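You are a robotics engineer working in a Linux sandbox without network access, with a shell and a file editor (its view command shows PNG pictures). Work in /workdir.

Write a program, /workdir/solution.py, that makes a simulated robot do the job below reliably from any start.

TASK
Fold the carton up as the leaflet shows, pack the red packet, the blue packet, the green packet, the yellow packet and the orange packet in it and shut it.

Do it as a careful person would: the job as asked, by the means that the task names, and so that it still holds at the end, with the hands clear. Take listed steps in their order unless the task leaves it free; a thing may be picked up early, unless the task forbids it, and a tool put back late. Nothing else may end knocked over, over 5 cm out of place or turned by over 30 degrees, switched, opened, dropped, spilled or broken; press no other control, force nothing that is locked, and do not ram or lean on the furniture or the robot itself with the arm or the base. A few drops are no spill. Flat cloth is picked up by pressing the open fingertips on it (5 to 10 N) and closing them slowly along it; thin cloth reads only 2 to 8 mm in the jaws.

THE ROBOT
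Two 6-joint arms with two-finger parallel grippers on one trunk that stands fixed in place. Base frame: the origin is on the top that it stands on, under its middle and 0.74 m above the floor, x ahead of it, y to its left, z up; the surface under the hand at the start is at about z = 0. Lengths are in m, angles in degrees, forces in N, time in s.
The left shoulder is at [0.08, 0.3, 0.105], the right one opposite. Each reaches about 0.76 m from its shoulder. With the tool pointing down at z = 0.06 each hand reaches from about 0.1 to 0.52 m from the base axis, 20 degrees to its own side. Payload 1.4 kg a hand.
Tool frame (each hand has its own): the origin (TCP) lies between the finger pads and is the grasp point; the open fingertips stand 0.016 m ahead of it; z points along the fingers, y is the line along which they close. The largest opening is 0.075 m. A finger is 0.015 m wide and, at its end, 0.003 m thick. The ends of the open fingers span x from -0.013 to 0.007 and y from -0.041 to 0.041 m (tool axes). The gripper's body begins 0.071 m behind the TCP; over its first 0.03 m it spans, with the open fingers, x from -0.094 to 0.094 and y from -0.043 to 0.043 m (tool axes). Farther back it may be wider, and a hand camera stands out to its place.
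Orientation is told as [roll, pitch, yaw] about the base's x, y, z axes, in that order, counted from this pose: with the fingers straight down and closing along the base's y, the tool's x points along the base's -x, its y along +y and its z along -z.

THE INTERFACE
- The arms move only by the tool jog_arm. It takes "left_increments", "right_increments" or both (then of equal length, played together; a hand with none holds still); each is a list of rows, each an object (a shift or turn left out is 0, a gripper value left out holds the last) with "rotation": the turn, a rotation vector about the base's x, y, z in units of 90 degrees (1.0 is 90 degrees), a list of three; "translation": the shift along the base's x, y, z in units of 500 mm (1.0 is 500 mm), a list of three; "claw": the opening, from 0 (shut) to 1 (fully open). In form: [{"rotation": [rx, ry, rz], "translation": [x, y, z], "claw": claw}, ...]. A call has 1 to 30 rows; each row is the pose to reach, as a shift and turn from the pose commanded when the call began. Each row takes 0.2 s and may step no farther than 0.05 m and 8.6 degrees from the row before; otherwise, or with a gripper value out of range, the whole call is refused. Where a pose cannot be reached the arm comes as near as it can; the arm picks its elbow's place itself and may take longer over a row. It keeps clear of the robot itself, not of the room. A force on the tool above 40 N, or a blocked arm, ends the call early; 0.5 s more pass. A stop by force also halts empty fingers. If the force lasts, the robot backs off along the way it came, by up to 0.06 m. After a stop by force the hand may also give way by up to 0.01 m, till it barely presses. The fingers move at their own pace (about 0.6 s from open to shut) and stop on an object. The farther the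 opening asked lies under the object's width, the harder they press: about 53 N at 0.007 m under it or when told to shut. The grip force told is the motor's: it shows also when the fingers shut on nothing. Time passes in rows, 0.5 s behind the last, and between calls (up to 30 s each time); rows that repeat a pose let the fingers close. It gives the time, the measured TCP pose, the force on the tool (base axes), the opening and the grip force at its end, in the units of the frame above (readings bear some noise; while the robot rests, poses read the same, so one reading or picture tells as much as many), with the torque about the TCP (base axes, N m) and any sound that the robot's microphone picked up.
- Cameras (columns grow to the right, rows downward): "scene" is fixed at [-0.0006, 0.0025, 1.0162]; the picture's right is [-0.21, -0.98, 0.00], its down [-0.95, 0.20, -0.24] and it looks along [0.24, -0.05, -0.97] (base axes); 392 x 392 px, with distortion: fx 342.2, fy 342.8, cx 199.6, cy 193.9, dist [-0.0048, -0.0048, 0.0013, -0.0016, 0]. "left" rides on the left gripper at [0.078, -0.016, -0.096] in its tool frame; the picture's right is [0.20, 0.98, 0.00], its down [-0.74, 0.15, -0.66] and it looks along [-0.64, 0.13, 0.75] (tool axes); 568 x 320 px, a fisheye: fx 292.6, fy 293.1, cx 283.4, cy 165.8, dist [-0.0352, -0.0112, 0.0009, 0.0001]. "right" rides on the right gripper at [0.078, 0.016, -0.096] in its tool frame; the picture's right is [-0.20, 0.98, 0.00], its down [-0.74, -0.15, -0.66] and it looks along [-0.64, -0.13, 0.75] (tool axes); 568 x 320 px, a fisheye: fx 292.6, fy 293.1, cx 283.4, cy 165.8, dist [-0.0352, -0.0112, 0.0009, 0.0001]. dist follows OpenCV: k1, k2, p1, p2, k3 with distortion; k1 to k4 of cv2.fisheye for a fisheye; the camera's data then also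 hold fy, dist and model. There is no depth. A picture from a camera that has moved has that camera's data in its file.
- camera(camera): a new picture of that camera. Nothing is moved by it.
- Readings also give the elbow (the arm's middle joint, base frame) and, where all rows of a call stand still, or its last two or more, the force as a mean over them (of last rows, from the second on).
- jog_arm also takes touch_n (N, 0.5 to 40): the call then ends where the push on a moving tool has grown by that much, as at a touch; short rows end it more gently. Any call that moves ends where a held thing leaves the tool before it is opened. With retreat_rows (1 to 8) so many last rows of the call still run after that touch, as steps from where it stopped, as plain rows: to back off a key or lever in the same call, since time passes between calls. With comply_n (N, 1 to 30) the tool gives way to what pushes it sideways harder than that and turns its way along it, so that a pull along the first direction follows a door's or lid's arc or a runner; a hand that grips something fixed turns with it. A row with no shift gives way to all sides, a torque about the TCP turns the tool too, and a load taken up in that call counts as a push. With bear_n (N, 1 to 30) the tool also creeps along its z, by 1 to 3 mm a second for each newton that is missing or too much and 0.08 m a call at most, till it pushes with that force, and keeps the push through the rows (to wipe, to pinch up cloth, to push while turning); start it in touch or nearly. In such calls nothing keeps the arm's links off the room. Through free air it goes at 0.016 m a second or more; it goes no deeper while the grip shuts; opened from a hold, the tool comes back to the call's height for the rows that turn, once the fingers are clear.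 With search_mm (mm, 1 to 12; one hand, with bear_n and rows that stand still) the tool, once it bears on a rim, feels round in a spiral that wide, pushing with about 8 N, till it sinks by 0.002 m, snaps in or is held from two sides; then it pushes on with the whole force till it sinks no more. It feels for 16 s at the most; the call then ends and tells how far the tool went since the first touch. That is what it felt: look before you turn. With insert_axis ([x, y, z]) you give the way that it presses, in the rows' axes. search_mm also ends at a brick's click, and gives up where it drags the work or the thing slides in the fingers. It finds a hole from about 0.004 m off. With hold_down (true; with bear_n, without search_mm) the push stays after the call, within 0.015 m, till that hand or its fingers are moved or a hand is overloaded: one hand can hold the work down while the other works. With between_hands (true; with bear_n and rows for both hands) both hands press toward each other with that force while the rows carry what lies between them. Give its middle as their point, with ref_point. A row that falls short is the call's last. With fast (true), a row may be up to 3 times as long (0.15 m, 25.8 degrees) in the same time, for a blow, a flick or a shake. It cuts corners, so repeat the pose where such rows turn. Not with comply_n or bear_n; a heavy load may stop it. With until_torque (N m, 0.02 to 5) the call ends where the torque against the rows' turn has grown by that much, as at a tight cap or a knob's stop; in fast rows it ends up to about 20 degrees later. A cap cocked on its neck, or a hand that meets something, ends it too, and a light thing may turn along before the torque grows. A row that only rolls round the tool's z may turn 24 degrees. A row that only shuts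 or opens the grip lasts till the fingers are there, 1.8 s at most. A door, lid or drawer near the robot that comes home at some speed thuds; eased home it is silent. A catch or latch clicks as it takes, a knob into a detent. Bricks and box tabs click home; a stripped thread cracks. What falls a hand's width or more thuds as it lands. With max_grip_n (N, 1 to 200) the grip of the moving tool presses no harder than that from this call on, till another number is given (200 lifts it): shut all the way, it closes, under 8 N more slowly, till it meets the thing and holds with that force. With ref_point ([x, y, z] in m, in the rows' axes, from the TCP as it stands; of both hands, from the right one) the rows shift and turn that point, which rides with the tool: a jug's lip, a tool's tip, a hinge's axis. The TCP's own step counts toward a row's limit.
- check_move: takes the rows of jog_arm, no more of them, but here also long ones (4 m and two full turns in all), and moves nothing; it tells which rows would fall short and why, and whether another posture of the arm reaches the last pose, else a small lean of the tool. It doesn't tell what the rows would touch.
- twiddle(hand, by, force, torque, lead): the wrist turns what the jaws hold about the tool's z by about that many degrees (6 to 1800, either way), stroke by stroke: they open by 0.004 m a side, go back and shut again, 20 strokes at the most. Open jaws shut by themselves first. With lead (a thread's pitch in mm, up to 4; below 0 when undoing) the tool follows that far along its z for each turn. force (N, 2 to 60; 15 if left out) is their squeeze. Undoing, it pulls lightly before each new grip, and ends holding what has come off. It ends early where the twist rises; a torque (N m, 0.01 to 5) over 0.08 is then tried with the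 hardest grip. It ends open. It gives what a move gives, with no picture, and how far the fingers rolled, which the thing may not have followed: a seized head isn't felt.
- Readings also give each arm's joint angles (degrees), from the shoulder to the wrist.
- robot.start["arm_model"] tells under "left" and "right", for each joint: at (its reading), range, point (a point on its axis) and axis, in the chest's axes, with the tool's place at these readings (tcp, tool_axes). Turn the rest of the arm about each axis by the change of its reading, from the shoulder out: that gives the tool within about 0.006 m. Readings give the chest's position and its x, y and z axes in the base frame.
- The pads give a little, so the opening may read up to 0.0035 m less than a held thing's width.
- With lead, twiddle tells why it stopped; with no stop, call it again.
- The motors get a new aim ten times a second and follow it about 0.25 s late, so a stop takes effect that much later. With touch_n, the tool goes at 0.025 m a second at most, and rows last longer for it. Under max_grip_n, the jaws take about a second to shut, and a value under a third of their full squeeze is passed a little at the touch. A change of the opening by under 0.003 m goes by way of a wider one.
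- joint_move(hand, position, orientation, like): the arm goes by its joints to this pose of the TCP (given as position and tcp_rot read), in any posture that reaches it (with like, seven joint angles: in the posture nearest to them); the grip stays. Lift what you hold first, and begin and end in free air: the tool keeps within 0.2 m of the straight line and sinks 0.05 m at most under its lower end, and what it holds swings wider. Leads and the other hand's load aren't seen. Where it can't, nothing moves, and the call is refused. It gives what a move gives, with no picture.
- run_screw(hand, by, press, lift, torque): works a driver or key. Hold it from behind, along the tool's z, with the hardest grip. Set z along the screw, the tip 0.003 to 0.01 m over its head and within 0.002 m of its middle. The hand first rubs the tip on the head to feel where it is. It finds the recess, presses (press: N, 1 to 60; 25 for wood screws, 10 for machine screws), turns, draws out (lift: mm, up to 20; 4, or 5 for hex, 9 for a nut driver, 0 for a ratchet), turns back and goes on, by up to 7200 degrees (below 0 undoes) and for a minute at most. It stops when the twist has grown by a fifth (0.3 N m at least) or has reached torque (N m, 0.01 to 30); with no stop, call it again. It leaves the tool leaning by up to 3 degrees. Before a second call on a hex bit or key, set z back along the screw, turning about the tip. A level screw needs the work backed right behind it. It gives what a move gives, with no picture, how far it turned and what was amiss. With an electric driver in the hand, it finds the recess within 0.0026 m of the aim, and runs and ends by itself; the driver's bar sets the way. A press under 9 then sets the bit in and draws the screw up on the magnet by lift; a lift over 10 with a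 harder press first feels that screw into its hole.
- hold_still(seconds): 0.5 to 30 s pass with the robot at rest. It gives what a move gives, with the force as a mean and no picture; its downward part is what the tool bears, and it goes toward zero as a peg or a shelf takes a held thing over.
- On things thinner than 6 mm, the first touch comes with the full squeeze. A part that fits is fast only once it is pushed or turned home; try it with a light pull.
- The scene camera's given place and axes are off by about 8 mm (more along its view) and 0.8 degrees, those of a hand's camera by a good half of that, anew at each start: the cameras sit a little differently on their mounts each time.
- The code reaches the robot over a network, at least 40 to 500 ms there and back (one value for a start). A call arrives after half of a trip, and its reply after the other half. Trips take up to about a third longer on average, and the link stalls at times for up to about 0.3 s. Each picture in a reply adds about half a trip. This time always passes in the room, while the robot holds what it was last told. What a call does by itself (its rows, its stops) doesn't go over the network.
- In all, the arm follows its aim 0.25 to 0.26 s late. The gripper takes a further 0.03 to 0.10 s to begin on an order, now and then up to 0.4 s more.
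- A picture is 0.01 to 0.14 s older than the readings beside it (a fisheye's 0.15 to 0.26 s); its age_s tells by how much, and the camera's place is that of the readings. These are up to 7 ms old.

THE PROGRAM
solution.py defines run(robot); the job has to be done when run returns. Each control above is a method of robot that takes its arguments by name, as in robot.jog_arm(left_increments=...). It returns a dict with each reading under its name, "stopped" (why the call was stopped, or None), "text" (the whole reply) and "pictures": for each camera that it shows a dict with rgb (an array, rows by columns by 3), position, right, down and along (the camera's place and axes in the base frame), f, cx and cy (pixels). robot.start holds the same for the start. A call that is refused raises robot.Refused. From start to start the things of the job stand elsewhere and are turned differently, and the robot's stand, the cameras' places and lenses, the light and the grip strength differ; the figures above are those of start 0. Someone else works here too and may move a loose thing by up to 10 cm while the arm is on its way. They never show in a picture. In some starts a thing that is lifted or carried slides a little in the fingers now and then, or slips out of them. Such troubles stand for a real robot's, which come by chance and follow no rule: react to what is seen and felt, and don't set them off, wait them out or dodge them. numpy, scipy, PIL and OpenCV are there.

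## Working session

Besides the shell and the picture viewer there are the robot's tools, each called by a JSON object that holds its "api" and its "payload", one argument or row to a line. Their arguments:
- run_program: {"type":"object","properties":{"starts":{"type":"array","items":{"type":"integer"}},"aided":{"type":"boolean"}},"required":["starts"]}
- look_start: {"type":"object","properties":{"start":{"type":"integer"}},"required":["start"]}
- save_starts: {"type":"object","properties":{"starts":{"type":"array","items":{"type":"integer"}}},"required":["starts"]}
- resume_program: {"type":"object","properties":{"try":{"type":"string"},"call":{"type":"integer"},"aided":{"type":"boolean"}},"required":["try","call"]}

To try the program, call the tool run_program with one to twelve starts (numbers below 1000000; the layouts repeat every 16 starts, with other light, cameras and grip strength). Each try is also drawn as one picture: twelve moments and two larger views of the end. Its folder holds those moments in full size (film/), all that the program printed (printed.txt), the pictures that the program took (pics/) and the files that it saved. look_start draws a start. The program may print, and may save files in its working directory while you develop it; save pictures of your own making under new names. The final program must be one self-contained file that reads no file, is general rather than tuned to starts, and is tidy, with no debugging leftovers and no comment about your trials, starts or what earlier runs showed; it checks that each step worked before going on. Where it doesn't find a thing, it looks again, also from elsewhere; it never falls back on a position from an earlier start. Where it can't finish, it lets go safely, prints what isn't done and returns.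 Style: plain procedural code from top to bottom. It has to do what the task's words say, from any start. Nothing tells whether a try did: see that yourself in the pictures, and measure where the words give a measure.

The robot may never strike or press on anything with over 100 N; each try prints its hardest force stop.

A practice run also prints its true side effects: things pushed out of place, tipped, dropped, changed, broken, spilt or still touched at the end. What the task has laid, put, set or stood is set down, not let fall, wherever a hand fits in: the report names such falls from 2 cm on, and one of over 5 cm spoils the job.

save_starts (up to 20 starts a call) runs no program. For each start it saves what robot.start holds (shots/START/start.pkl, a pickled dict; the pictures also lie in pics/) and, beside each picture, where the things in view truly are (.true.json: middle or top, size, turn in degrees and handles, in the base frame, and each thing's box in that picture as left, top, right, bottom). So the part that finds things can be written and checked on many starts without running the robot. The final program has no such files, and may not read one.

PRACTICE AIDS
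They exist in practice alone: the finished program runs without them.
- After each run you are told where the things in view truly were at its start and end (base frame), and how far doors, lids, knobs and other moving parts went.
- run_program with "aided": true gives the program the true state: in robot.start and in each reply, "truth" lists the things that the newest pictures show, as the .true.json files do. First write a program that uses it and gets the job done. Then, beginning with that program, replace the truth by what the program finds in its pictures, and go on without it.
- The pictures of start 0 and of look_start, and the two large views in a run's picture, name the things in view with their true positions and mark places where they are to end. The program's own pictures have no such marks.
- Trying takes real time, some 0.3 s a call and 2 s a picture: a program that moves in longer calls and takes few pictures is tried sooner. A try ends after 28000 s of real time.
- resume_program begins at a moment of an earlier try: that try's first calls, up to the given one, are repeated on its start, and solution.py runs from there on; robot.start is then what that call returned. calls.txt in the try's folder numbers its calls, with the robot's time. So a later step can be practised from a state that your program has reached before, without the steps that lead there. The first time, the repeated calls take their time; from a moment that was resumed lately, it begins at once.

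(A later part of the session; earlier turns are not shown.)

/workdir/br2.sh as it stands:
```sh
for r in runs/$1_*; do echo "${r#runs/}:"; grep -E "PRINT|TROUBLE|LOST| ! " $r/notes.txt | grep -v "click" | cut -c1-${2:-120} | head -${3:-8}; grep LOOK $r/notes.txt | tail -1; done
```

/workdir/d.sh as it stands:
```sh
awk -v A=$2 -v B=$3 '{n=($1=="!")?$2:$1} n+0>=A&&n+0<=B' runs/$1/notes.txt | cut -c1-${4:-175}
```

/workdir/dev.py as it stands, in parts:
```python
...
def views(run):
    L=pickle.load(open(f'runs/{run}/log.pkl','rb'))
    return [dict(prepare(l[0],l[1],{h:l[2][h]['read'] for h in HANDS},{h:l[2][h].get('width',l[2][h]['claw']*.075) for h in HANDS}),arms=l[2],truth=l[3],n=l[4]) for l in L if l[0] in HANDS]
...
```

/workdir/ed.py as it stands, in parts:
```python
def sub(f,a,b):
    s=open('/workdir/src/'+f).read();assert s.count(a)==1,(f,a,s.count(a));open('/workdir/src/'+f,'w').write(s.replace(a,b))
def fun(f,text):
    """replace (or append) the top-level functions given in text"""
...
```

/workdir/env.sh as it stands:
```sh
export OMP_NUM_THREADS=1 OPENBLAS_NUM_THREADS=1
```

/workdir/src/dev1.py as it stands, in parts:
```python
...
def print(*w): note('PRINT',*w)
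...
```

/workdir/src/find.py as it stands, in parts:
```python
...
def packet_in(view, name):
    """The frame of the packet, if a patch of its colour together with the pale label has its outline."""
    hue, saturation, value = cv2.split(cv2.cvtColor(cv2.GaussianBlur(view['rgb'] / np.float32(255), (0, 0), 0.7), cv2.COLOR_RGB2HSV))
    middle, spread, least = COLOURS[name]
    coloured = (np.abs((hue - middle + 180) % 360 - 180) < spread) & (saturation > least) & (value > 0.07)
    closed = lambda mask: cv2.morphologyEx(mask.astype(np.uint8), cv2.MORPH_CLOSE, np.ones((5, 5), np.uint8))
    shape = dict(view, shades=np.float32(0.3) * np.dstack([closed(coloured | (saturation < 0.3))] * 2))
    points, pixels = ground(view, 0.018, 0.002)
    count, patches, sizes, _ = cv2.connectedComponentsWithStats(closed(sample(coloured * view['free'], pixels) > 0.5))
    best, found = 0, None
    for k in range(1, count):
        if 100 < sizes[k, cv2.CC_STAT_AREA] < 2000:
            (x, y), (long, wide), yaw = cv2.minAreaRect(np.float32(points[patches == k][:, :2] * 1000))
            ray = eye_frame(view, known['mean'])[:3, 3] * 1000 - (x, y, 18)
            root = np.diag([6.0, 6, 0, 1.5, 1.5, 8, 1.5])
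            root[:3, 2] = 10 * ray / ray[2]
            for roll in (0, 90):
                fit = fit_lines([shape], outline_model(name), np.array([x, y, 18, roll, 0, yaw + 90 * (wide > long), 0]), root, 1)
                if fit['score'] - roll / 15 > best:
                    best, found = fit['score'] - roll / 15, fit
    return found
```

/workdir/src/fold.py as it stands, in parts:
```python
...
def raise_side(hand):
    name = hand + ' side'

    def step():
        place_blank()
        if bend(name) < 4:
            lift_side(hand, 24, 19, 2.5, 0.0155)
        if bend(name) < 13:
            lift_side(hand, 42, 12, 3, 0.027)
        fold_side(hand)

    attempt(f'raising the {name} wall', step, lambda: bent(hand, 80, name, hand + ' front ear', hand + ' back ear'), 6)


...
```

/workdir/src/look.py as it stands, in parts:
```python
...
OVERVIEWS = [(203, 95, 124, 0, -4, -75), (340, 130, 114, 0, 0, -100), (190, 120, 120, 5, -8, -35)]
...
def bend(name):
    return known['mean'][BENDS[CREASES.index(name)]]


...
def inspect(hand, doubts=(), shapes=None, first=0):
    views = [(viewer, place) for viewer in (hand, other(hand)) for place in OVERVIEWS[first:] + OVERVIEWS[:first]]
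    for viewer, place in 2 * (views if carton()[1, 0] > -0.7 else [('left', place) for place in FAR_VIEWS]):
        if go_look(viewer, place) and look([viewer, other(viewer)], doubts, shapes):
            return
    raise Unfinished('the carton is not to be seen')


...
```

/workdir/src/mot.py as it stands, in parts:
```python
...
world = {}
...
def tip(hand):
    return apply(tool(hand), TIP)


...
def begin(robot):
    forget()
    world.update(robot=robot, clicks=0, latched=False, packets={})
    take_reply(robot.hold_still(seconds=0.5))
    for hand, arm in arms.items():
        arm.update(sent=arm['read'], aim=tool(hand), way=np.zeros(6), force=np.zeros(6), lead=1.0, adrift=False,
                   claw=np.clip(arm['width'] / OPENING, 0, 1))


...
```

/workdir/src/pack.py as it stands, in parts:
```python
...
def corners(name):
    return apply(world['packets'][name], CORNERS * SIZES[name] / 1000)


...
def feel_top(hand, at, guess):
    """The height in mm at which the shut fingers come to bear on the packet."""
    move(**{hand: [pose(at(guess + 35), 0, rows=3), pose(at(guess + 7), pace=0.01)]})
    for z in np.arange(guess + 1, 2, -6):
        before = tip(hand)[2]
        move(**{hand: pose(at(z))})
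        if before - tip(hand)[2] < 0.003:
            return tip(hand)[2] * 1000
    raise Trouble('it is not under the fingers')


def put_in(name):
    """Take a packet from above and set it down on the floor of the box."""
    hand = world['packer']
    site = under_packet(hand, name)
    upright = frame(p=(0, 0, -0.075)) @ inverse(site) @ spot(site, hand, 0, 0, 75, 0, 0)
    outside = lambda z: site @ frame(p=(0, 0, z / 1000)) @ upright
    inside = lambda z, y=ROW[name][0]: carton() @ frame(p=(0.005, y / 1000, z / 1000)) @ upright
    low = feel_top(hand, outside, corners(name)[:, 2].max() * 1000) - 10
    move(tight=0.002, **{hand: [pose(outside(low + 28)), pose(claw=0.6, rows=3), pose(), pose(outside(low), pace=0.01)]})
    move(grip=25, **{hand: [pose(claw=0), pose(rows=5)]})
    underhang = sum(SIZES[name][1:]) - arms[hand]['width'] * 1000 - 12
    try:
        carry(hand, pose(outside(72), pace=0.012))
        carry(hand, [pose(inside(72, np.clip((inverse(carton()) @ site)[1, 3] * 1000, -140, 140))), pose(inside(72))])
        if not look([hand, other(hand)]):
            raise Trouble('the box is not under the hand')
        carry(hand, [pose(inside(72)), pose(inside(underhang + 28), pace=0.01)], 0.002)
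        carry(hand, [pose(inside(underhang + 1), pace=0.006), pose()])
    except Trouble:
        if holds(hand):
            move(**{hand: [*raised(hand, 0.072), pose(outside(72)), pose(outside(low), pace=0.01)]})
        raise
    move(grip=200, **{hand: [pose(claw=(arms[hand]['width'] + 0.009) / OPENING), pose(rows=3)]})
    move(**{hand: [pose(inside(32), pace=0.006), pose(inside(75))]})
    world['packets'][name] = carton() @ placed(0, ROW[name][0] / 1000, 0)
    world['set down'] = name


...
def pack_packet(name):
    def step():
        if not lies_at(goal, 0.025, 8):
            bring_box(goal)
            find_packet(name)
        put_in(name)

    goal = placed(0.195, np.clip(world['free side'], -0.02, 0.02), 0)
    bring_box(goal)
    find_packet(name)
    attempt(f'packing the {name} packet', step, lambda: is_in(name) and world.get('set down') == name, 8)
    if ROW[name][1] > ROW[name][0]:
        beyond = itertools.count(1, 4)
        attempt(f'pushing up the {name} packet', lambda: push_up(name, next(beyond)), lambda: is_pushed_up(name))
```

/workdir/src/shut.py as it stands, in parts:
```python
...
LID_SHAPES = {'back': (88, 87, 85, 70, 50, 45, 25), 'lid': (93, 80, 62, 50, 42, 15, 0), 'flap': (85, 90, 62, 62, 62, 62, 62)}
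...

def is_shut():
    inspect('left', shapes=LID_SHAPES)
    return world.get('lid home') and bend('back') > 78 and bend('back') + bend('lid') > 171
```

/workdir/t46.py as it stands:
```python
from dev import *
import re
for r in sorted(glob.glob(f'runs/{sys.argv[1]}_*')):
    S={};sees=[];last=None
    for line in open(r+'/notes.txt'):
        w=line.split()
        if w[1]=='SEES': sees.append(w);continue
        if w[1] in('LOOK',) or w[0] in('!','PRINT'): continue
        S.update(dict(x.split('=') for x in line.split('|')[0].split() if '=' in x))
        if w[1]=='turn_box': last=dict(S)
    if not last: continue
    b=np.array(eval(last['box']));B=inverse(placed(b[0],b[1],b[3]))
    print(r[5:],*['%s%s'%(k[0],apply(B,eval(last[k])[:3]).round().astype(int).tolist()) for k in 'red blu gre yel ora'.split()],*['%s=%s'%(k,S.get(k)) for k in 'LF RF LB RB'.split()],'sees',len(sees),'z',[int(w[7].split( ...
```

```bash
cd /workdir; . ./env.sh; sh br2.sh 072 150 6; python3 t46.py 072 | cut -c1-170; for s in runs/072_*; do echo $s $(cat $s/printed.txt | cut -c1-90 | tr '\n' ';' | cut -c1-300); done
```

```text
072_start100:
PRINT raising the left side wall: the finger slid off the edge
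   ! 145 jog_arm stopped in row 10 (left hand): the held thing left the tool
PRINT The carton is folded, packed and shut.
366 LOOK l 0.61 268,28,-82 err 4,1,0 B=85 L=90(-6) P=85(+1) 8s
072_start101:
   ! 99 jog_arm stopped in row 9 (left hand): the held thing left the tool
   ! 138 jog_arm stopped in row 11 (left hand): the held thing left the tool
PRINT The carton is folded, packed and shut.
375 LOOK l 0.50 269,21,-83 err 6,1,0 B=85 L=94(-1) P=90(+5) 8s
072_start102:
   ! 108 jog_arm stopped in row 6 (right hand): the held thing left the tool
   ! 148 jog_arm stopped in row 4 (left hand): the held thing left the tool
   ! 151 jog_arm stopped in row 3 (left hand): the held thing left the tool
PRINT Going to look: the left arm does not reach
PRINT The carton is folded, packed and shut.
378 LOOK l 0.57 268,17,-83 err -1,-6,0 B=84 L=92(-3) P=84(+0) 8s
072_start103:
   ! 145 jog_arm stopped in row 8 (left hand): the held thing left the tool
   ! 146 joint_move stopped (left hand): the held thing left the tool
PRINT shutting the lid: the lid is caught on something
PRINT The carton is folded, packed and shut.
366 LOOK l 0.66 269,31,-82 err -3,-2,0 B=89 L=91(-3) P=86(+0) RW=98(+5) 8s
072_start104:
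   ! 110 jog_arm stopped in row 12 (right hand): the held thing left the tool
   ! 136 jog_arm stopped in row 13 (left hand): the held thing left the tool
PRINT The carton is folded, packed and shut.
365 LOOK l 0.60 267,22,-84 err -3,-4,-1 B=85 L=91(-5) P=85(+1) RB=84(-5) RW=98(+5) 9s
072_start105:
   ! 144 jog_arm stopped in row 13 (left hand): the held thing left the tool
PRINT The carton is folded, packed and shut.
390 LOOK l 0.58 265,20,-86 err -4,-3,0 B=86 L=90(-5) P=90(+6) RW=97(+4) 7s
072_start106:
   ! 36 jog_arm stopped in row 12 (right hand): the force on the tool passed its limit at 40 N (the readings are from after the stop)
PRINT raising the left side wall: stopped in row 12 (right hand): the force on the tool passed its limit at 40 N (the readings are from after the stop
PRINT The carton is folded, packed and shut.
364 LOOK l 0.62 266,15,-84 err -5,-3,0 B=85 L=90(-6) P=85(+1) 9s
072_start107:
   ! 93 jog_arm stopped in row 28 (left hand): the held thing left the tool
   ! 124 jog_arm stopped in row 20 (right hand): the held thing left the tool
PRINT packing the blue packet: it is not in the fingers
PRINT Going to look: the left arm does not reach
PRINT The carton is folded, packed and shut.
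385 LOOK l 0.56 270,21,-82 err -5,0,0 B=83 L=93(-2) P=84(+0) 7s
072_start108:
PRINT The carton is folded, packed and shut.
346 LOOK l 0.53 266,18,-84 err -4,-2,1 B=85 L=91(-4) P=84(+1) RB=83(-6) RW=98(+5) 8s
072_start109:
PRINT The carton is folded, packed and shut.
371 LOOK l 0.59 272,20,-83 err 1,-4,-1 B=84 L=91(-5) P=84(+0) RW=98(+4) 8s
072_start110:
PRINT The carton is folded, packed and shut.
361 LOOK l 0.59 270,18,-84 err 12,0,0 B=84 L=92(-4) P=84(+0) RW=97(+5) 8s
072_start114:
PRINT raising the left side wall: the finger slid off the edge
PRINT raising the left side wall: the finger slid off the edge
PRINT The carton is folded, packed and shut.
394 LOOK l 0.57 268,16,-83 err 5,3,0 B=85 L=91(-5) P=85(+1) RW=97(+4) 7s
072_start100 r[1, 61, 13] b[3, 31, 12] g[-1, 3, 13] y[0, -23, 12] o[1, -64, 12] LF=90 RF=90 LB=89 RB=90 sees 23 z [0, -4, -3, 1, -1, 1, 0, -7, -9, -6, -4, -12]
072_start101 r[5, 61, 13] b[2, 30, 12] g[1, 1, 13] y[0, -25, 12] o[-3, -66, 12] LF=90 RF=90 LB=90 RB=90 sees 25 z [-5, -2, 1, -1, -3, -1, -2, -5, -5, 4, 6, -1]
072_start102 r[1, 59, 13] b[1, 31, 12] g[-4, 3, 13] y[-1, -26, 12] o[-3, -64, 12] LF=90 RF=90 LB=90 RB=90 sees 25 z [-4, -5, 2, 0, -1, -3, -6, -5, -8, -5, -5, 1]
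072_start103 r[0, 60, 13] b[3, 31, 12] g[0, 3, 13] y[1, -23, 12] o[-2, -63, 12] LF=90 RF=90 LB=92 RB=89 sees 24 z [-5, -6, -3, -1, -1, -7, -8, -7, -4, -2, 0, -5]
072_start104 r[3, 60, 13] b[0, 28, 12] g[0, 1, 13] y[3, -25, 12] o[0, -66, 12] LF=90 RF=90 LB=89 RB=90 sees 24 z [-5, -4, 0, -2, 0, -2, -6, -5, -8, -6, -3, -5]
072_start105 r[1, 60, 13] b[5, 34, 12] g[0, 6, 13] y[0, -23, 12] o[1, -66, 12] LF=90 RF=90 LB=90 RB=89 sees 26 z [-6, -4, -7, 2, 2, 0, 2, -4, -9, -10, -2, -2]
072_start106 r[-4, 61, 13] b[-2, 34, 12] g[-4, 6, 13] y[-1, -25, 12] o[2, -68, 12] LF=90 RF=90 LB=89 RB=90 sees 21 z [-5, -7, -1, -3, -3, 0, -6, -7, -8, -10, -5, 3]
072_start107 r[1, 60, 13] b[3, 30, 12] g[3, 3, 13] y[3, -23, 12] o[-1, -63, 12] LF=90 RF=90 LB=89 RB=90 sees 26 z [-3, -6, 0, -1, -1, -1, -1, -5, -8, -8, -6, -2]
072_start108 r[0, 59, 13] b[1, 33, 12] g[-5, 2, 13] y[0, -24, 12] o[2, -64, 12] LF=90 RF=90 LB=89 RB=90 sees 24 z [-6, -2, 1, -2, -1, 2, -13, -8, 1, -2, -6, -3]
072_start109 r[2, 60, 13] b[2, 31, 12] g[1, 3, 13] y[0, -23, 12] o[-3, -63, 12] LF=90 RF=90 LB=89 RB=90 sees 25 z [-5, -4, 2, -3, 0, 1, -3, -6, -8, -6, 0, -6]
072_start110 r[-1, 61, 13] b[1, 34, 12] g[-1, 6, 13] y[3, -21, 12] o[-1, -63, 12] LF=90 RF=90 LB=90 RB=90 sees 25 z [-5, -7, 0, -3, -2, 1, -5, -6, -9, -10, -3, 4]
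072_start114 r[3, 67, 13] b[3, 41, 12] g[-2, 0, 13] y[-2, -26, 12] o[1, -64, 12] LF=90 RF=90 LB=90 RB=90 sees 29 z [-6, -6, -1, -2, -2, -3, 1, -8, -9, -8, -3, 6]
runs/072_start100
runs/072_start101
runs/072_start102
runs/072_start103
runs/072_start104
runs/072_start105
runs/072_start106
runs/072_start107
runs/072_start108
runs/072_start109
runs/072_start110
runs/072_start114
```

```bash
cd /workdir && F="s/(red|blu|gre|yel|ora)=[^ ]* //g"; echo 103; sh d.sh 072_start103 335 368 280 | sed -E "$F" | cut -c1-150 | tail -22; echo 106; sh d.sh 072_start106 33 42 170; echo 107; grep -n "not in the fingers" runs/072_start107/notes.txt | cut -c1-20; grep -B9 -A14 "not in the fingers" runs/072_start107/notes.txt | cut -c1-130
```

```text
103
340 LOOK l 0.59 269,19,-85 err -2,-1,-1 1s
341 bring_lid_over | l -66,-3,47 e-2,-2,-3 f0,-1,5 w0/44 | r 250,-7,51 e0,-3,-1 f-2,0,2 w0/42
342 bring_lid_over B=91 L=18 | r 59,-9,99 e-3,-6,4 f4,-4,0 w20/0
343 bring_lid_over box=272,21,2,-83,0 I=97 L=60 RB=90 T=82 | r 43,-9,52 e-1,-4,1 f4,0,5 w75/0
344 bring_lid_over B=90 LB=90 | l -99,0,85 e0,1,0 f0,1,-3 w0/45 | r 44,-8,52 e-1,-4,2 f2,0,3 w75/0
346 LOOK l 0.60 268,20,-83 err -4,-1,0 P=61(+1) RB=85(-5) 1s
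347 shut_lid L=61 P=64 | l -63,-8,94 e-1,-4,-1 f-3,0,3 w0/44
348 shut_lid L=63 P=91 | l -53,-8,84 e0,-3,0 f-4,1,2 w0/45
349 shut_lid B=86 LB=89 L=68 P=114 RB=89 | l -42,-7,77 e0,-3,0 f-5,0,2 w0/45 | r 44,-7,51 e0,-3,0 f4,-1,2 w75/0
350 shut_lid B=85 L=76 P=111 | l -48,-6,61 e-2,-2,-3 f-2,0,2 w0/44 | r 42,-6,44 e2,-2,0 f6,-3,3 w75/0
351 shut_lid box=272,22,2,-82,0 B=87 L=81 P=108 | l -50,-7,48 e-1,-3,-3 f-4,-4,-2 w0/44 | r 40,-7,39 e0,-2,1 f6,-4,3 w75/0
352 shut_lid box=272,23,2,-83,0 B=86 L=85 P=91 | l -86,-5,61 e1,0,1 f2,2,-1 w0/44 | r 41,-6,36 e1,-2,0 f1,1,4 w75/0
353 shut_lid B=88 L=95 P=84 RB=90 | r 41,-7,26 e2,-2,-4 f2,-2,5 w75/0
354 rest
355 shut_lid box=272,22,2,-83,0 B=87 L=96 | l -118,-5,91 e0,0,1 f1,0,-3 w0/44 | r 132,-4,121 e0,0,1 f-1,-1,-2 w75/0
358 LOOK l 0.50 268,21,-83 err -4,-1,0 B=87 L=75(-21) P=66(-18) 7s
359 bring_lid_over RS=90 | l -65,-4,48 e-2,1,-2 f0,1,4 w0/45 | r 223,-6,108 e0,-1,-2 f0,0,2 w0/45
360 bring_lid_over | r 57,-6,98 e-5,-1,3 f2,-3,-2 w20/0
361 bring_lid_over box=272,23,1,-83,0 B=91 L=92 P=88 RB=91 | r 43,-9,71 e-1,-4,20 f11,0,18 w75/0
362 let_go box=272,32,1,-81,0 LB=92 RB=92 | l -55,-1,89 e1,3,4 f0,0,-2 w15/0
363 let_go box=272,33,2,-82,0 B=87 L=94 P=86 RB=89 | r 43,-9,86 e-1,0,1 f0,0,-3 w75/0
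366 LOOK l 0.66 269,31,-82 err -3,-2,0 B=89 L=91(-3) P=86(+0) RW=98(+5) 8s
106
34 LOOK r 0.74 175,23,1 err -4,-1,0 1s
35 lift_side | l -7,113,3 e-3,4,0 f1,0,12 w75/0 | r -15,-47,-1 e-11,-5,-6 f-1,6,13 w0/42
   ! 36 jog_arm stopped in row 12 (right hand): the force on the tool passed its limit at 40 N (the readings are from after the stop)
38 lift_side box=179,20,2,1,0 LS=1 | l -5,101,6 e0,0,0 f0,0,1 w75/0 | r -6,-42,6 e0,0,0 f0,0,2 w0/42
39 let_go | l -3,101,87 e2,0,2 f0,0,-2 w75/0
40 let_go box=180,19,2,1,0 | r -7,-40,90 e0,1,5 f0,0,-2 w15/0
107
172:PRINT packing th
237 feel_top blu=326,280,18,122,0 | l 148,236,32 e-1,1,-1 f-1,0,1 w0/46
238 feel_top | l 149,236,27 e-1,0,0 f-1,1,2 w0/46
239 feel_top | l 148,236,21 e-1,0,0 f1,0,2 w0/46
240 feel_top | l 149,236,16 e-1,0,1 f1,0,2 w0/45
241 feel_top | l 148,236,9 e-1,0,0 f0,0,2 w0/46
242 feel_top | l 149,236,8 e-1,0,5 f1,0,8 w0/46
246 put_in | l 144,238,6 e-6,2,8 f-1,0,28 w45/0
247 put_in | l 145,237,7 e-4,1,10 f-1,0,9 w10/1
248 carry | l 150,236,71 e1,0,-1 f0,-1,-2 w0/19
PRINT packing the blue packet: it is not in the fingers
249 let_go | l 150,236,85 e0,0,0 f0,0,-4 w15/0
250 let_go | r 54,-272,158 e0,0,0 f1,0,2 w68/0
252 SEES blue 0.93 18 325,277,17,0,0,122,0 err -1,-3,-1,0
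254 SEES blue 0.94 39 325,278,17,0,0,122,1 err -1,-2,-1,0
255 feel_top | l 121,293,33 e-2,0,0 f1,2,1 w0/42
256 feel_top | l 123,292,27 e0,0,0 f0,0,2 w0/41
257 feel_top | l 123,291,26 e0,-1,5 f1,1,7 w0/42
260 put_in | l 122,293,14 e-1,0,-1 f-4,0,-2 w45/0
261 put_in blu=328,281,18,122,0 | l 123,293,14 e0,0,-2 f-1,0,0 w25/23
262 carry blu=330,280,76,122,0 | l 125,292,72 e2,0,0 f0,0,-3 w25/23
263 carry blu=206,-3,74,-180,0 | l -2,9,73 e-2,-2,1 f-3,5,-2 w25/23
265 LOOK l 0.62 196,-15,-1 err -6,-1,-1 1s
268 carry blu=206,0,35,180,1 | l 1,12,33 e1,0,-2 f0,0,-2 w25/24
269 carry blu=205,2,12,180,1 | l -1,14,10 e0,2,2 f0,-1,7 w25/23
```

```bash
cd /workdir && for s in 102 107; do grep -B4 -A5 "Going to look" runs/072_start$s/notes.txt | cut -c1-110; done; sh d.sh 072_start114 33 66 140 | grep -v let_go; sh d.sh 072_start100 33 52 140 | grep -v let_go
```

```text
323 SEES yellow 0.69 19 194,-42,15,0,0,181,0 err -1,-7,3,0
325 SEES no orange
327 SEES no orange
329 SEES orange 0.38 0 527,666,18,0,0,28,0 err 184,1024,0,16
PRINT Going to look: the left arm does not reach
330 let_go | l -69,463,115 e2,-1,0 f-2,-2,-2 w75/0
331 let_go | r 66,-275,163 e0,0,0 f-1,2,-3 w75/0
333 SEES orange 0.72 8 343,-365,13,0,0,13,-1 err 0,-7,-5,1
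335 SEES orange 0.83 26 346,-363,5,1,0,13,0 err 3,-5,-13,1
336 feel_top ora=343,-358,17,12,0 | r 146,-353,24 e-4,0,3 f0,-1,6 w0/43
331 SEES yellow 0.83 25 201,-38,10,0,0,179,0 err -4,-1,-2,0
333 SEES no orange
335 SEES no orange
337 SEES orange 0.40 0 514,664,18,0,0,29,0 err 228,993,0,13
PRINT Going to look: the left arm does not reach
338 let_go | l -81,470,113 e-1,0,0 f1,1,2 w75/0
339 let_go | r 58,-270,161 e0,0,0 f1,0,3 w75/0
341 SEES orange 0.51 3 299,-328,9,0,0,16,-2 err 13,1,-9,0
343 SEES orange 0.90 32 283,-328,11,0,0,17,0 err -3,1,-7,1
344 feel_top | r 80,-314,28 e0,0,1 f-1,0,2 w0/46
34 LOOK r 0.73 179,-37,3 err 3,2,0 0s
35 lift_side | l 1,116,4 e-3,4,0 f1,2,12 w74/0 | r -1,-46,-1 e-5,-6,-6 f1,3,14 w0/40
36 lift_side box=176,-39,2,2,0 LS=9 | l 0,95,11 e-2,-8,-5 f-3,21,-2 w75/2 | r 0,-44,0 e-4,-4,-5 f1,-9,18 w0/40
37 lift_side LS=11 | l 0,95,11 e-2,-7,-6 f-4,19,-2 w75/2
38 lift_side LS=12 | l 0,94,11 e-2,-7,-7 f-4,20,-2 w75/3
39 lift_side LS=14 | l 0,94,12 e-2,-6,-8 f-3,20,-3 w75/2
40 lift_side LS=15 | l 0,94,12 e-2,-5,-10 f-3,20,-2 w75/3
41 lift_side LS=0 | l 29,2,37 e27,-95,14 f0,2,0 w74/0
46 LOOK l 0.73 181,-37,2 err 5,3,0 LS=0(+0) LF=0(+0) LB=0(+0) 4s
47 lift_side | l 2,118,4 e-3,6,0 f1,1,11 w75/0 | r 2,-46,-1 e-4,-6,-6 f3,2,14 w0/40
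48 lift_side LS=10 | l 2,95,11 e-3,-9,-4 f-3,20,-2 w75/0 | r 3,-44,1 e-3,-5,-4 f0,-8,20 w0/40
49 lift_side LS=13 | l 2,95,13 e-3,-8,-5 f-3,20,-2 w75/0
50 lift_side LS=14 | l 2,94,13 e-3,-7,-6 f-3,21,-2 w75/0
51 lift_side LS=16 | l 2,94,13 e-3,-7,-7 f-4,20,-2 w75/0
52 lift_side LS=18 | l 3,94,14 e-2,-6,-8 f-3,19,-2 w75/0
53 lift_side LS=2 | l 33,3,37 e28,-95,14 f0,1,0 w75/0
58 LOOK l 0.75 182,-39,2 err 6,2,0 LS=0(-2) LF=0(+0) LB=0(+0) 4s
59 lift_side box=177,-41,2,2,0 | l 1,117,3 e-3,5,-1 f0,1,12 w74/0 | r 0,-46,-1 e-6,-5,-6 f1,5,16 w0/40
60 lift_side box=177,-42,2,2,0 LS=14 | l 2,94,13 e-3,-10,-3 f-3,20,-1 w75/2 | r 1,-44,1 e-5,-4,-4 f1,-7,19 w0/40
61 lift_side LS=16 | l 2,94,13 e-3,-9,-4 f-4,20,-2 w75/2
62 lift_side LS=18 | l 2,93,14 e-3,-9,-5 f-3,20,-1 w75/2
63 lift_side LS=20 | l 2,93,14 e-3,-8,-6 f-4,20,0 w75/2
64 lift_side LS=22 | l 2,92,15 e-3,-7,-6 f-2,19,0 w75/2
65 lift_side box=177,-43,2,2,0 LS=25 | l 2,93,16 e-3,-7,-7 f-3,18,1 w75/1
66 rest
34 LOOK r 0.74 185,-34,0 err 4,-2,1 0s
35 lift_side | l -1,114,4 e-4,6,0 f1,1,13 w75/0 | r 2,-51,-1 e-2,-6,-6 f2,6,12 w0/43
36 lift_side box=182,-34,2,-1,0 LS=11 | l 2,97,10 e1,-4,-5 f-3,22,-2 w75/1 | r 0,-48,0 e-3,-5,-5 f1,-8,18 w0/43
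37 lift_side LS=13 | l 2,96,11 e1,-3,-7 f-3,20,-2 w75/0
38 lift_side | l 3,97,10 e1,-2,-9 f-2,21,-2 w75/0
39 lift_side LS=14 | l 2,96,10 e1,-2,-10 f-3,20,-3 w75/0
40 lift_side LS=17 | l 2,95,11 e1,-1,-11 f-2,21,-2 w75/0
41 lift_side LS=3 | l 27,5,35 e26,-90,12 f0,1,0 w75/0
46 LOOK l 0.77 184,-35,-1 err 2,0,0 LS=0(-3) LF=0(+0) LB=0(+0) 4s
47 lift_side | l -3,117,3 e-5,7,-1 f2,0,12 w75/0 | r -1,-48,-2 e-3,-6,-7 f-2,5,14 w0/44
48 lift_side box=182,-36,2,-1,0 LS=15 | l 3,96,11 e1,-6,-4 f-2,21,0 w75/0 | r -1,-45,0 e-4,-4,-5 f-1,-7,17 w0/44
49 lift_side LS=18 | l 2,95,12 e1,-6,-5 f-3,22,0 w75/1
50 lift_side LS=20 | l 2,95,13 e0,-5,-6 f-3,20,0 w75/0
51 lift_side LS=21 | l 2,95,13 e0,-5,-7 f-2,20,-1 w75/0
52 lift_side box=183,-36,2,-1,0 LS=24 | l 1,94,14 e0,-4,-7 f-2,20,-2 w75/0
```

```bash
cd /workdir && grep "SEES" runs/072_start109/notes.txt | grep -v " no " | cut -c1-90 | tail -12; cat > t54.py <<'E'
import glob,re,sys
import numpy as np
T=[];Fa=[]
for f in sorted(glob.glob('runs/0[6-9]*/notes.txt')):
    if f[5:8]<'062': continue
    for l in open(f):
        m=re.search(r'SEES (\w+) ([\d.]+) (-?\d+) (\S+) err (\S+)',l)
        if m:
            e=np.array(m[5].split(','),int);p=np.array(m[4].split(','),int)
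            (T if np.abs(e[:2]).max()<45 else Fa).append((int(m[3]),float(m[2]),m[1],p[:2].tolist(),f[5:17]))
print(len(T),'true scores',sorted(t[0] for t in T)[:60])
print(len(Fa),sorted(Fa,reverse=True)[:25])
E
. ./env.sh; python3 t54.py; sed -n '/^def ground/,/^$/p' src/cam.py src/see.py
```

```text
254 SEES green 0.94 29 316,229,16,0,0,65,-1 err 4,-7,-3,-2
256 SEES green 0.91 38 318,229,13,0,0,66,0 err 6,-7,-6,-1
275 SEES green 0.83 30 201,-26,5,0,-1,179,1 err 4,-2,-8,-1
279 SEES green 0.67 20 202,-17,7,0,0,0,0 err 5,-6,-6,1
287 SEES yellow 0.83 18 201,-437,18,0,0,74,0 err -2,-4,0,0
289 SEES yellow 0.88 32 205,-440,18,0,0,74,1 err 2,-7,0,0
308 SEES yellow 0.82 25 202,-57,6,0,0,182,0 err 6,-3,-6,1
312 SEES yellow 0.88 28 200,-40,7,0,0,181,0 err 3,-6,-5,0
316 SEES orange 0.41 0 460,659,20,0,0,10,0 err 169,1077,2,-64
322 SEES orange 0.82 17 290,-423,15,0,0,76,-1 err -1,-5,-3,2
324 SEES orange 0.76 24 293,-424,13,0,0,74,1 err 2,-6,-5,0
344 SEES orange 0.86 29 197,-77,7,0,0,181,0 err 3,-3,-5,0
498 true scores [0, 1, 1, 1, 2, 2, 2, 2, 3, 3, 3, 3, 4, 5, 5, 6, 6, 6, 6, 7, 7, 7, 7, 7, 8, 8, 8, 10, 10, 10, 10, 10, 10, 10, 10, 11, 11, 11, 11, 11, 12, 12, 12, 12, 12, 12, 12, 12, 13, 13, 13, 13, 13, 13, 13, 14, 14, 14, 14, 14]
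10 [(10, 0.64, 'orange', [205, -103], '072_start114'), (9, 0.62, 'orange', [200, -102], '072_start104'), (4, 0.55, 'orange', [193, -101], '063_start27/'), (0, 0.44, 'orange', [385, 646], '063_start30/'), (0, 0.41, 'orange', [460, 659], '072_start109'), (0, 0.4, 'orange', [514, 664], '072_start107'), (0, 0.39, 'orange', [388, 664], '063_start30/'), (0, 0.38, 'orange', [527, 666], '072_start102'), (0, 0.38, 'orange', [463, 677], '062_start20/'), (0, 0.34, 'orange', [504, 657], '063_start27/')]
def ground(view, height, cell):
    """A grid of points over the table and their pixels."""
    x, y = np.meshgrid(np.arange(-0.1, 0.62, cell), np.arange(-0.7, 0.7, cell))
    points = np.stack([x, y, np.full(x.shape, height)], -1)
    return points, project(view, apply(inverse(eye_frame(view, known['mean'])), points))
```

```bash
cd /workdir && . ./env.sh && python3 - <<'E'
from ed import *
fun('shut.py', '''def is_shut():
    """The hand has felt the lid go home, and it shows so from one of the views."""
    for first in range(len(OVERVIEWS)):
        inspect('left', shapes=LID_SHAPES, first=first)
        if not world['lid home']:
            break
        if bend('back') > 78 and bend('back') + bend('lid') > 171:
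            return True
    return False''')
sub('mot.py', "world.update(robot=robot, clicks=0, latched=False, packets={})", "world.update({'robot': robot, 'clicks': 0, 'latched': False, 'packets': {}, 'set down': None, 'lid home': False})")
sub('pack.py', "world.get('set down')", "world['set down']")
sub('find.py', "best, found = 0, None", "best, found = 1.5, None")
sub('pack.py', """        if before - tip(hand)[2] < 0.003:
            return""", """        if tip(hand)[2] < 0.0115:
            break
        if before - tip(hand)[2] < 0.003:
            return""")
sub('pack.py', "low = feel_top(hand, outside, corners(name)[:, 2].max() * 1000) - 10", "low = feel_top(hand, outside, max(corners(name)[:, 2].max() * 1000, 22)) - 10")
sub('fold.py', "hand + ' back ear'), 6)", "hand + ' back ear'), 8)")
E
cat src/cam.py; sed -n '45,$p' src/see.py
```

```text
# ---------------------------------------------------------------- cameras
def camera_frame(picture):
    R = np.array([picture['right'], picture['down'], picture['along']], float).T
    u, _, vt = np.linalg.svd(R)
    return frame(u @ vt, picture['position'])


def project(picture, points):
    """Pixels of points that are given in the camera's own frame."""
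    x, y, z = np.moveaxis(np.asarray(points, float), -1, 0)
    k = picture['dist']
    if picture['model'] == 'fisheye':
        r = np.hypot(x, y) + 1e-12
        t = np.minimum(np.arctan2(r, z), 1.5)
        t2 = t * t
        s = t * (1 + t2 * (k[0] + t2 * (k[1] + t2 * (k[2] + t2 * k[3])))) / r
        u, v = x * s, y * s
    else:
        x, y = x / np.maximum(z, 1e-3), y / np.maximum(z, 1e-3)
        r2 = np.minimum(x * x + y * y, 2.0)
        s = 1 + r2 * (k[0] + r2 * (k[1] + r2 * k[4]))
        u = x * s + 2 * k[2] * x * y + k[3] * (r2 + 2 * x * x)
        v = y * s + 2 * k[3] * x * y + k[2] * (r2 + 2 * y * y)
    return np.stack([picture['cx'] + picture['f'] * u, picture['cy'] + picture['fy'] * v], -1)


def rays(picture, pixels):
    """Unit rays, in the camera's own frame, through pixels of a hand camera."""
    pixels = np.asarray(pixels, float)
    u = (pixels[..., 0] - picture['cx']) / picture['f']
    v = (pixels[..., 1] - picture['cy']) / picture['fy']
    r, k = np.hypot(u, v) + 1e-12, picture['dist']
    t = r
    for _ in range(6):
        t2 = t * t
        t = r / (1 + t2 * (k[0] + t2 * (k[1] + t2 * (k[2] + t2 * k[3]))))
    return np.stack([u / r * np.sin(t), v / r * np.sin(t), np.cos(t)], -1)


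def sample(image, pixels):
    pixels = np.asarray(pixels, np.float32)
    flat = pixels.reshape(-1, 2)
    width = 1024
    flat = np.vstack([flat, np.zeros((-len(flat) % width or width, 2), np.float32)]).reshape(-1, width, 2)
    out = cv2.remap(image, flat, None, cv2.INTER_LINEAR, borderMode=cv2.BORDER_CONSTANT)
    return out.reshape((-1,) + image.shape[2:])[:pixels.size // 2].reshape(pixels.shape[:-1] + image.shape[2:])
    out = np.cross(ends - starts, (0, 0, 1))
    return starts, ends, out / np.linalg.norm(out, axis=1)[:, None] * np.sign(out[0] @ (starts[0] - starts.mean(0)))


BORDERS = {name: borders(name) for name in PANELS}


def panel_frames(box, angles):
    frames = {None: box}
    for name, angle in zip(CREASES, angles):
        starts, _, out = BORDERS[name]
        frames[name] = frames[PANELS[name][0]] @ hinged(starts[0] + (0, 0, 1.5), (-out[0, 1], out[0, 0], 0), angle)
    return frames


def pieces(start, end, length=6.0):
    """A line given in mm as short pieces in m."""
    marks = np.linspace(start, end, max(2, round(np.linalg.norm(np.subtract(end, start)) / length) + 1)) / 1000
    return np.stack([marks[:-1], marks[1:]], 1)


def hidden(points, eye, frames):
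    """Which of the points lie behind a panel."""
    behind = np.zeros(len(points), bool)
    for name, (starts, _, out) in BORDERS.items():
        normals = np.vstack([out, (0, 0, 1), (0, 0, -1)])
        levels = np.r_[(out * starts).sum(1) - 0.3, 2.6, -0.4] / 1000
        near, far = (apply(inverse(frames[name]), p) @ normals.T - levels for p in (points, eye))
        share = near / (near - far + 1e-12)
        behind |= np.where(near > far, share, 0).max(1, initial=0) < np.where(near > far, 1, share).min(1, initial=1)
    return behind


def carton_lines(box, angles, eye):
    """For each panel, in its own frame, the pieces of edges and creases that show from this place."""
    frames, lines = panel_frames(box, angles), {}
    bends = dict(zip(CREASES, np.radians(angles)))
    for name, (starts, ends, out) in BORDERS.items():
        seen_from = apply(inverse(frames[name]), eye) * 1000
        if name == 'base':
            found = [pieces((*a, 3), (*b, 3)) for a, b in SLOTS]
        else:
            corner = (0, 0, 1.5) - out[0] * 1.5 * np.tan(np.clip(bends[name], 0, 2) / 2)
            found = [pieces(starts[0] + shift, ends[0] + shift) for shift in ((0, 0, 1.5) + corner, (0, 0, 0))
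                     if bends[name] > 0.3]
            for a, b, normal in zip(starts[1:], ends[1:], out[1:]):
                up = (0, 0, 1.5 + np.sign(seen_from[2]) * (0.5 if normal @ (seen_from - a) > 0 else 1.5))
                if not any(parent == name and BORDERS[child][2][0] @ normal < -0.999 for child, (parent, _) in PANELS.items()):
                    found.append(pieces(a + up, b + up))
        lines[name] = np.vstack(found + [np.zeros((0, 2, 3))])
    shows = ~hidden(np.vstack([apply(frames[name], line.mean(1)) for name, line in lines.items()]), eye, frames)
    parts = np.split(shows, np.cumsum([len(line) for line in lines.values()]))
    return {name: line[part] for (name, line), part in zip(lines.items(), parts)}


# ---------------------------------------------------------------- fitting lines to a picture
def edge_peaks(image, free, ends, reach, polarity):
    """Across each piece, the places and weights of the most marked steps and thin lines."""
    way = ends[:, 1] - ends[:, 0]
    across = way[:, ::-1] * (-1, 1) / (np.linalg.norm(way, axis=1)[:, None] + 1e-9)
    offsets = np.arange(-reach - 5, reach + 5.1, 0.5)
    grid = ends.mean(1)[:, None] + across[:, None] * offsets[:, None]
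    profile = np.mean([sample(image, grid + way[:, None] * k) for k in np.linspace(-0.5, 0.5, 5)], 0)
    step, line = (gaussian_filter1d(profile, width, axis=1, order=order) for width, order in ((2.0, 1), (2.8, 2)))
    step -= gaussian_filter1d(profile, 8, axis=1, order=1)
    energy = np.maximum(polarity * step[..., 0], 0) if polarity else np.sqrt((step ** 2 + (3.6 * line) ** 2).sum(2))
    clear = sample(free, grid) > 0.99
    floor = np.clip(3.5 * np.median(energy[clear]), 0.005, 0.014) if clear.any() else 1
    tops = (energy >= np.roll(energy, 1, 1)) & (energy > np.roll(energy, -1, 1)) & clear & (np.abs(offsets) <= reach)
    best = np.argsort(-energy * tops, 1)[:, :8]
    strength = np.take_along_axis(energy * tops, best, 1) ** 2
    rival = np.take_along_axis(maximum_filter1d(energy * tops, 13, 1), best, 1) ** 2
    return across, offsets[best], strength / (rival + floor ** 2), clear[:, len(offsets) // 2]


def fit_lines(views, model, mean, root, polarity=0):
    """The state near its mean whose lines lie best on the pictures' edges, with its spread and the pieces' hits.

    model(view, state) gives the visible pieces' names and a function that tells, for nearby states, their ends in the camera's frame.
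    The columns of root are the ways in which the state may differ from its mean.
    """
    best = np.zeros(root.shape[1])
    unit, luck = np.eye(len(best)), np.random.default_rng(0)
    for scatter, tries in ((1.0, 60), (0.3, 20), (0.05, 1)):
        state, parts = mean + root @ best, []
        for view in views:
            names, lines = model(view, state)
            ends = project(view, lines(state))
            shifts = np.stack([project(view, lines(state + 0.001 * column)).mean(1) for column in root.T], 2)
            shifts = (shifts - ends.mean(1)[..., None]) / 0.001
            reach = int(np.clip(2.5 * scatter * np.percentile(np.linalg.norm(shifts, axis=(1, 2)), 97), 6, 70))
            across, places, weights, clear = edge_peaks(view['shades'], view['free'], ends, reach, polarity)
            parts.append([part[clear] for part in (names, ends, (shifts * across[..., None]).sum(1), places, weights)])
        names, ends, J, places, weights = map(np.concatenate, zip(*parts))
        worth = np.clip(np.linalg.norm(ends[:, 1] - ends[:, 0], axis=1) / 5, 0.2, 1.3)
        places = places + (J @ best)[:, None]
        guesses = best + scatter * luck.normal(size=(tries, len(best))) * np.linspace(0, 1.4, tries)[:, None]
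        for loose in (0.3, 0.25, 0.2, 0.15, 0.1, 0.07, 0.05, 0.03, 0.02, 0, 0, 0):
            variance = 1.2 ** 2 + (J * J).sum(1) * loose ** 2 * scatter
            near = weights * np.exp(-0.5 * (places - (guesses @ J.T)[..., None]) ** 2 / variance[:, None])
            total = near.sum(2)
            pull = worth * total / (total + 0.25) / (5 * variance)
            sureness = (J.T * pull[:, None]) @ J + unit
            aims = (near * places).sum(2) / (total + 1e-12)
            guesses = np.linalg.solve(sureness, ((pull * aims) @ J)[..., None])[..., 0]
        hits = near.max(2) * worth
        k = np.argmax(hits.sum(1) - 0.7 * (guesses ** 2).sum(1))
        best = guesses[k]
    return dict(mean=mean + root @ best, spread=root @ np.linalg.solve(sureness[k], root.T), hits=hits[k], worth=worth,
                score=hits[k].sum() - 0.35 * worth.sum() - 0.7 * best @ best, names=names, ends=[part[1] for part in parts])


# ---------------------------------------------------------------- what is known of the arms and the carton
# One state, in mm and degrees: each arm's errors (six joint zeros, six joint scales, its foot's place, its tool's length),
# each camera's mount, the joints' play in the newest picture, the carton's place and the angles of its creases.
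ARM = {'left': np.arange(0, 16), 'right': np.arange(16, 32)}
MOUNT = {'left': np.arange(32, 38), 'right': np.arange(38, 44)}
PLAY = {'left': np.arange(44, 50), 'right': np.arange(50, 56)}
PLACE, BENDS = np.arange(56, 59), np.arange(59, 59 + len(CREASES))
ARM_MEAN = [0, 0, -0.3, 0.6, 0, 0, -1.25, -0.55, -0.2, -0.6, -0.6, -0.7, 2, 0, -1.7, -6]
ARM_SPREAD = [0.7, 0.4, 0.6, 1.8, 1.5, 2.6, 0.3, 0.25, 0.25, 0.35, 0.4, 0.3, 8, 3.5, 1.5, 2]
PLAY_SPREAD = [0.12, 0.15, 0.1, 0.2, 0.2, 0.35]
CAMERA_PLACE = {'left': (78.2, -16.27, -96.15), 'right': (78.2, 16.27, -96.15)}
CAMERA_TURN = {'left': (-34.35, -27.95, 74.67), 'right': (-29.5, -36.25, 96.8)}
FINGER_OUTLINE = np.array([(-24.6, 0, -10), (-3.9, 0, 16), (7.96, 0, 16), (7.96, 2.7, 16), (7.96, 7.55, -10.8), (7.96, 15.57, -30)])
FINGER_SECTIONS = [(16, -4, 2.7), (-10, -24.6, 7.4), (-33, -50, 17), (-50, -94, 24), (-72, -94, 24)]
known = {}


def forget():
    known['mean'] = np.r_[ARM_MEAN * 2, np.zeros(27 + len(CREASES))]
    known['spread'] = np.diag(np.r_[ARM_SPREAD * 2, [4, 4, 5, 0.5, 0.5, 0.7] * 2, PLAY_SPREAD * 2, [100] * 3, [0.05] * len(CREASES)] ** 2)
    known['creep'] = np.array([0.01 if name == 'base' else 0.3 for name in CREASES])


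def suppose(index, values, spreads):
    """Put new beliefs in place of the old ones."""
    known['spread'][index, :] = known['spread'][:, index] = 0
    known['spread'][index, index] = np.square(spreads)
    known['mean'][index] = values


def mount(hand, error=np.zeros(6)):
    return frame(turn(np.radians(error[3:])) @ turn(np.radians(CAMERA_TURN[hand])), (CAMERA_PLACE[hand] + error[:3]) / 1000)


def truly(hand, q, errors):
    """Where the tool truly is at these joint readings."""
    T = forward(hand, q + np.radians(errors[:6] + errors[6:12] * (q - np.radians([-45 * SIDE[hand], 0, 20, 65, 0, 0]))))
    T[:3, 3] += (errors[12:15] + errors[15] * (T[:3, 2] + (0, 0, 1))) / 1000
    return T


def joints_to(hand, T):
    """The joint readings at which the tool truly is at this frame."""
    aim = T
    for _ in range(3):
        aim = aim @ inverse(truly(hand, joints_for(hand, aim), known['mean'][ARM[hand]])) @ T
    return joints_for(hand, aim)


def tool_seen(view, hand, state):
    return truly(hand, view['joints'][hand] + np.radians(state[PLAY[hand]]), state[ARM[hand]])


def eye_frame(view, state):
    return tool_seen(view, view['hand'], state) @ mount(view['hand'], state[MOUNT[view['hand']]])


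def box_frame(state):
    return placed(*state[PLACE] / (1000, 1000, 1))


def prepare(hand, picture, joints, widths):
    """A picture with what is needed to read it."""
    logs = np.log(picture['rgb'].astype(np.float32) + 10)
    shades = logs @ np.array([[0.25, 0.5, 0.25], [-0.9, 0.6, 0.3]], np.float32).T
    joints = {**joints, hand: joints_for(hand, camera_frame(picture) @ inverse(mount(hand)))}
    view = dict(picture, hand=hand, joints=joints, widths=widths, shades=shades)
    return dict(view, free=unmasked(view))


def unmasked(view):
    """Where in the picture neither a finger nor the lens's rim hides the room."""
    free = (cv2.blur(view['rgb'].max(2), (5, 5)) > 14).astype(np.uint8)
    to_eye = inverse(eye_frame(view, known['mean']))
    for hand in HANDS:
        T, half = to_eye @ tool_seen(view, hand, known['mean']), view['widths'][hand] * 500
        for side in (1, -1):
            rings = [[(x, side * (half + y), z) for x in (back, 8) for y in (0, thick * (1 if x > 0 else 0.6))]
                     for z, back, thick in FINGER_SECTIONS]
            for a, b in zip(rings, rings[1:]):
                corners = apply(T, np.array(a + b) / 1000)
                if (corners[:, 2] > 0.01).all():
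                    cv2.fillConvexPoly(free, cv2.convexHull(project(view, corners).round().astype(np.int32)), 0)
    return cv2.erode(free, np.ones((7, 7), np.uint8), borderValue=0).astype(np.float32)


def fit_mount(view):
    """Learn from the outline of the open fingers how the camera sits on the hand."""
    hand = view['hand']
    outline = FINGER_OUTLINE + (0, OPENING * 500, 0)
    lines = np.vstack([pieces(a, b, 2.5) for way in (outline, outline[::-1] * (1, -1, 1)) for a, b in zip(way, way[1:])])
    red = view['rgb'][..., [0, 0]].astype(np.float32) / 400
    ends = lambda state: apply(inverse(mount(hand, state[MOUNT[hand]])), lines)
    return fit_lines([dict(view, shades=red, free=np.ones(red.shape[:2], np.float32))],
                     lambda *_: (np.full(len(lines), 'finger'), ends), known['mean'], np.linalg.cholesky(known['spread']), -1)


def fit_carton(views):
    return fit_lines(views, carton_model, known['mean'], np.linalg.cholesky(known['spread']))


def likeliest_angle(views, state, index, least):
    """The angle of one crease that fits best, whatever was expected of it."""
    column = np.eye(len(state))[index]
    fits = [fit_lines(views, carton_model, np.where(column, angle, state), 9 * column[:, None]) for angle in range(least, 111, 20)]
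    return max(fits, key=lambda fit: fit['score'])['mean'][index]


def ground(view, height, cell):
    """A grid of points over the table and their pixels."""
    x, y = np.meshgrid(np.arange(-0.1, 0.62, cell), np.arange(-0.7, 0.7, cell))
    points = np.stack([x, y, np.full(x.shape, height)], -1)
    return points, project(view, apply(inverse(eye_frame(view, known['mean'])), points))


def blank_places(view, count=4, cell=0.004):
    """The likeliest places of the flat blank: where its outline parts lighter card from darker table."""
    points, pixels = ground(view, 0.003, cell)
    free = sample(view['free'], pixels)
    red, _, blue = np.moveaxis(sample(cv2.blur(view['rgb'], (3, 3)), pixels).astype(np.float32), -1, 0)
    free = cv2.erode(free * (red > 1.25 * blue), np.ones((3, 3), np.uint8))
    light = sample(cv2.blur(view['shades'], (3, 3)), pixels) @ np.float32([1, 2])
    light = cv2.GaussianBlur(light * free, (0, 0), 1.5) / (cv2.GaussianBlur(free, (0, 0), 1.5) + 1e-6)
    slope = np.array(np.gradient(light)[::-1]) * free
    slope = [cv2.GaussianBlur(part / (np.hypot(*slope) + 0.03), (0, 0), 1.5) for part in slope]
    yaws, size, scores = np.arange(-72, 73, 3), round(0.3 / cell), []
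    for yaw in yaws:
        shape = np.zeros((2 * size + 1,) * 2, np.float32)
        for starts, _, _ in BORDERS.values():
            cv2.fillConvexPoly(shape, (apply(placed(0, 0, yaw), starts)[:, :2] / 1000 / cell + size).round().astype(np.int32), 1)
        scores.append(sum(cv2.filter2D(part, -1, rim, borderType=cv2.BORDER_CONSTANT)
                          for part, rim in zip(slope, np.gradient(shape)[::-1])))
    scores = np.array(scores) * (np.hypot(points[..., 0] - 0.2, points[..., 1]) < 0.28)
    tops = np.argsort(-scores * (scores == maximum_filter(scores, (5, 9, 9))), None)[:count]
    return [(*points[row, column, :2] * 1000, yaws[k]) for k, row, column in zip(*np.unravel_index(tops, scores.shape))]


def believe(fit):
    known.update(mean=fit['mean'].copy(), spread=(fit['spread'] + fit['spread'].T) / 2)
    for hand in HANDS:
        suppose(PLAY[hand], 0, PLAY_SPREAD)


def carton_model(view, guess):
    lines = carton_lines(box_frame(guess), guess[BENDS], eye_frame(view, guess)[:3, 3])

    def ends(state):
        frames = panel_frames(inverse(eye_frame(view, state)) @ box_frame(state), state[BENDS])
        return np.vstack([apply(frames[name], line) for name, line in lines.items()])

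    return np.array([name for name, line in lines.items() for _ in line]), ends
```

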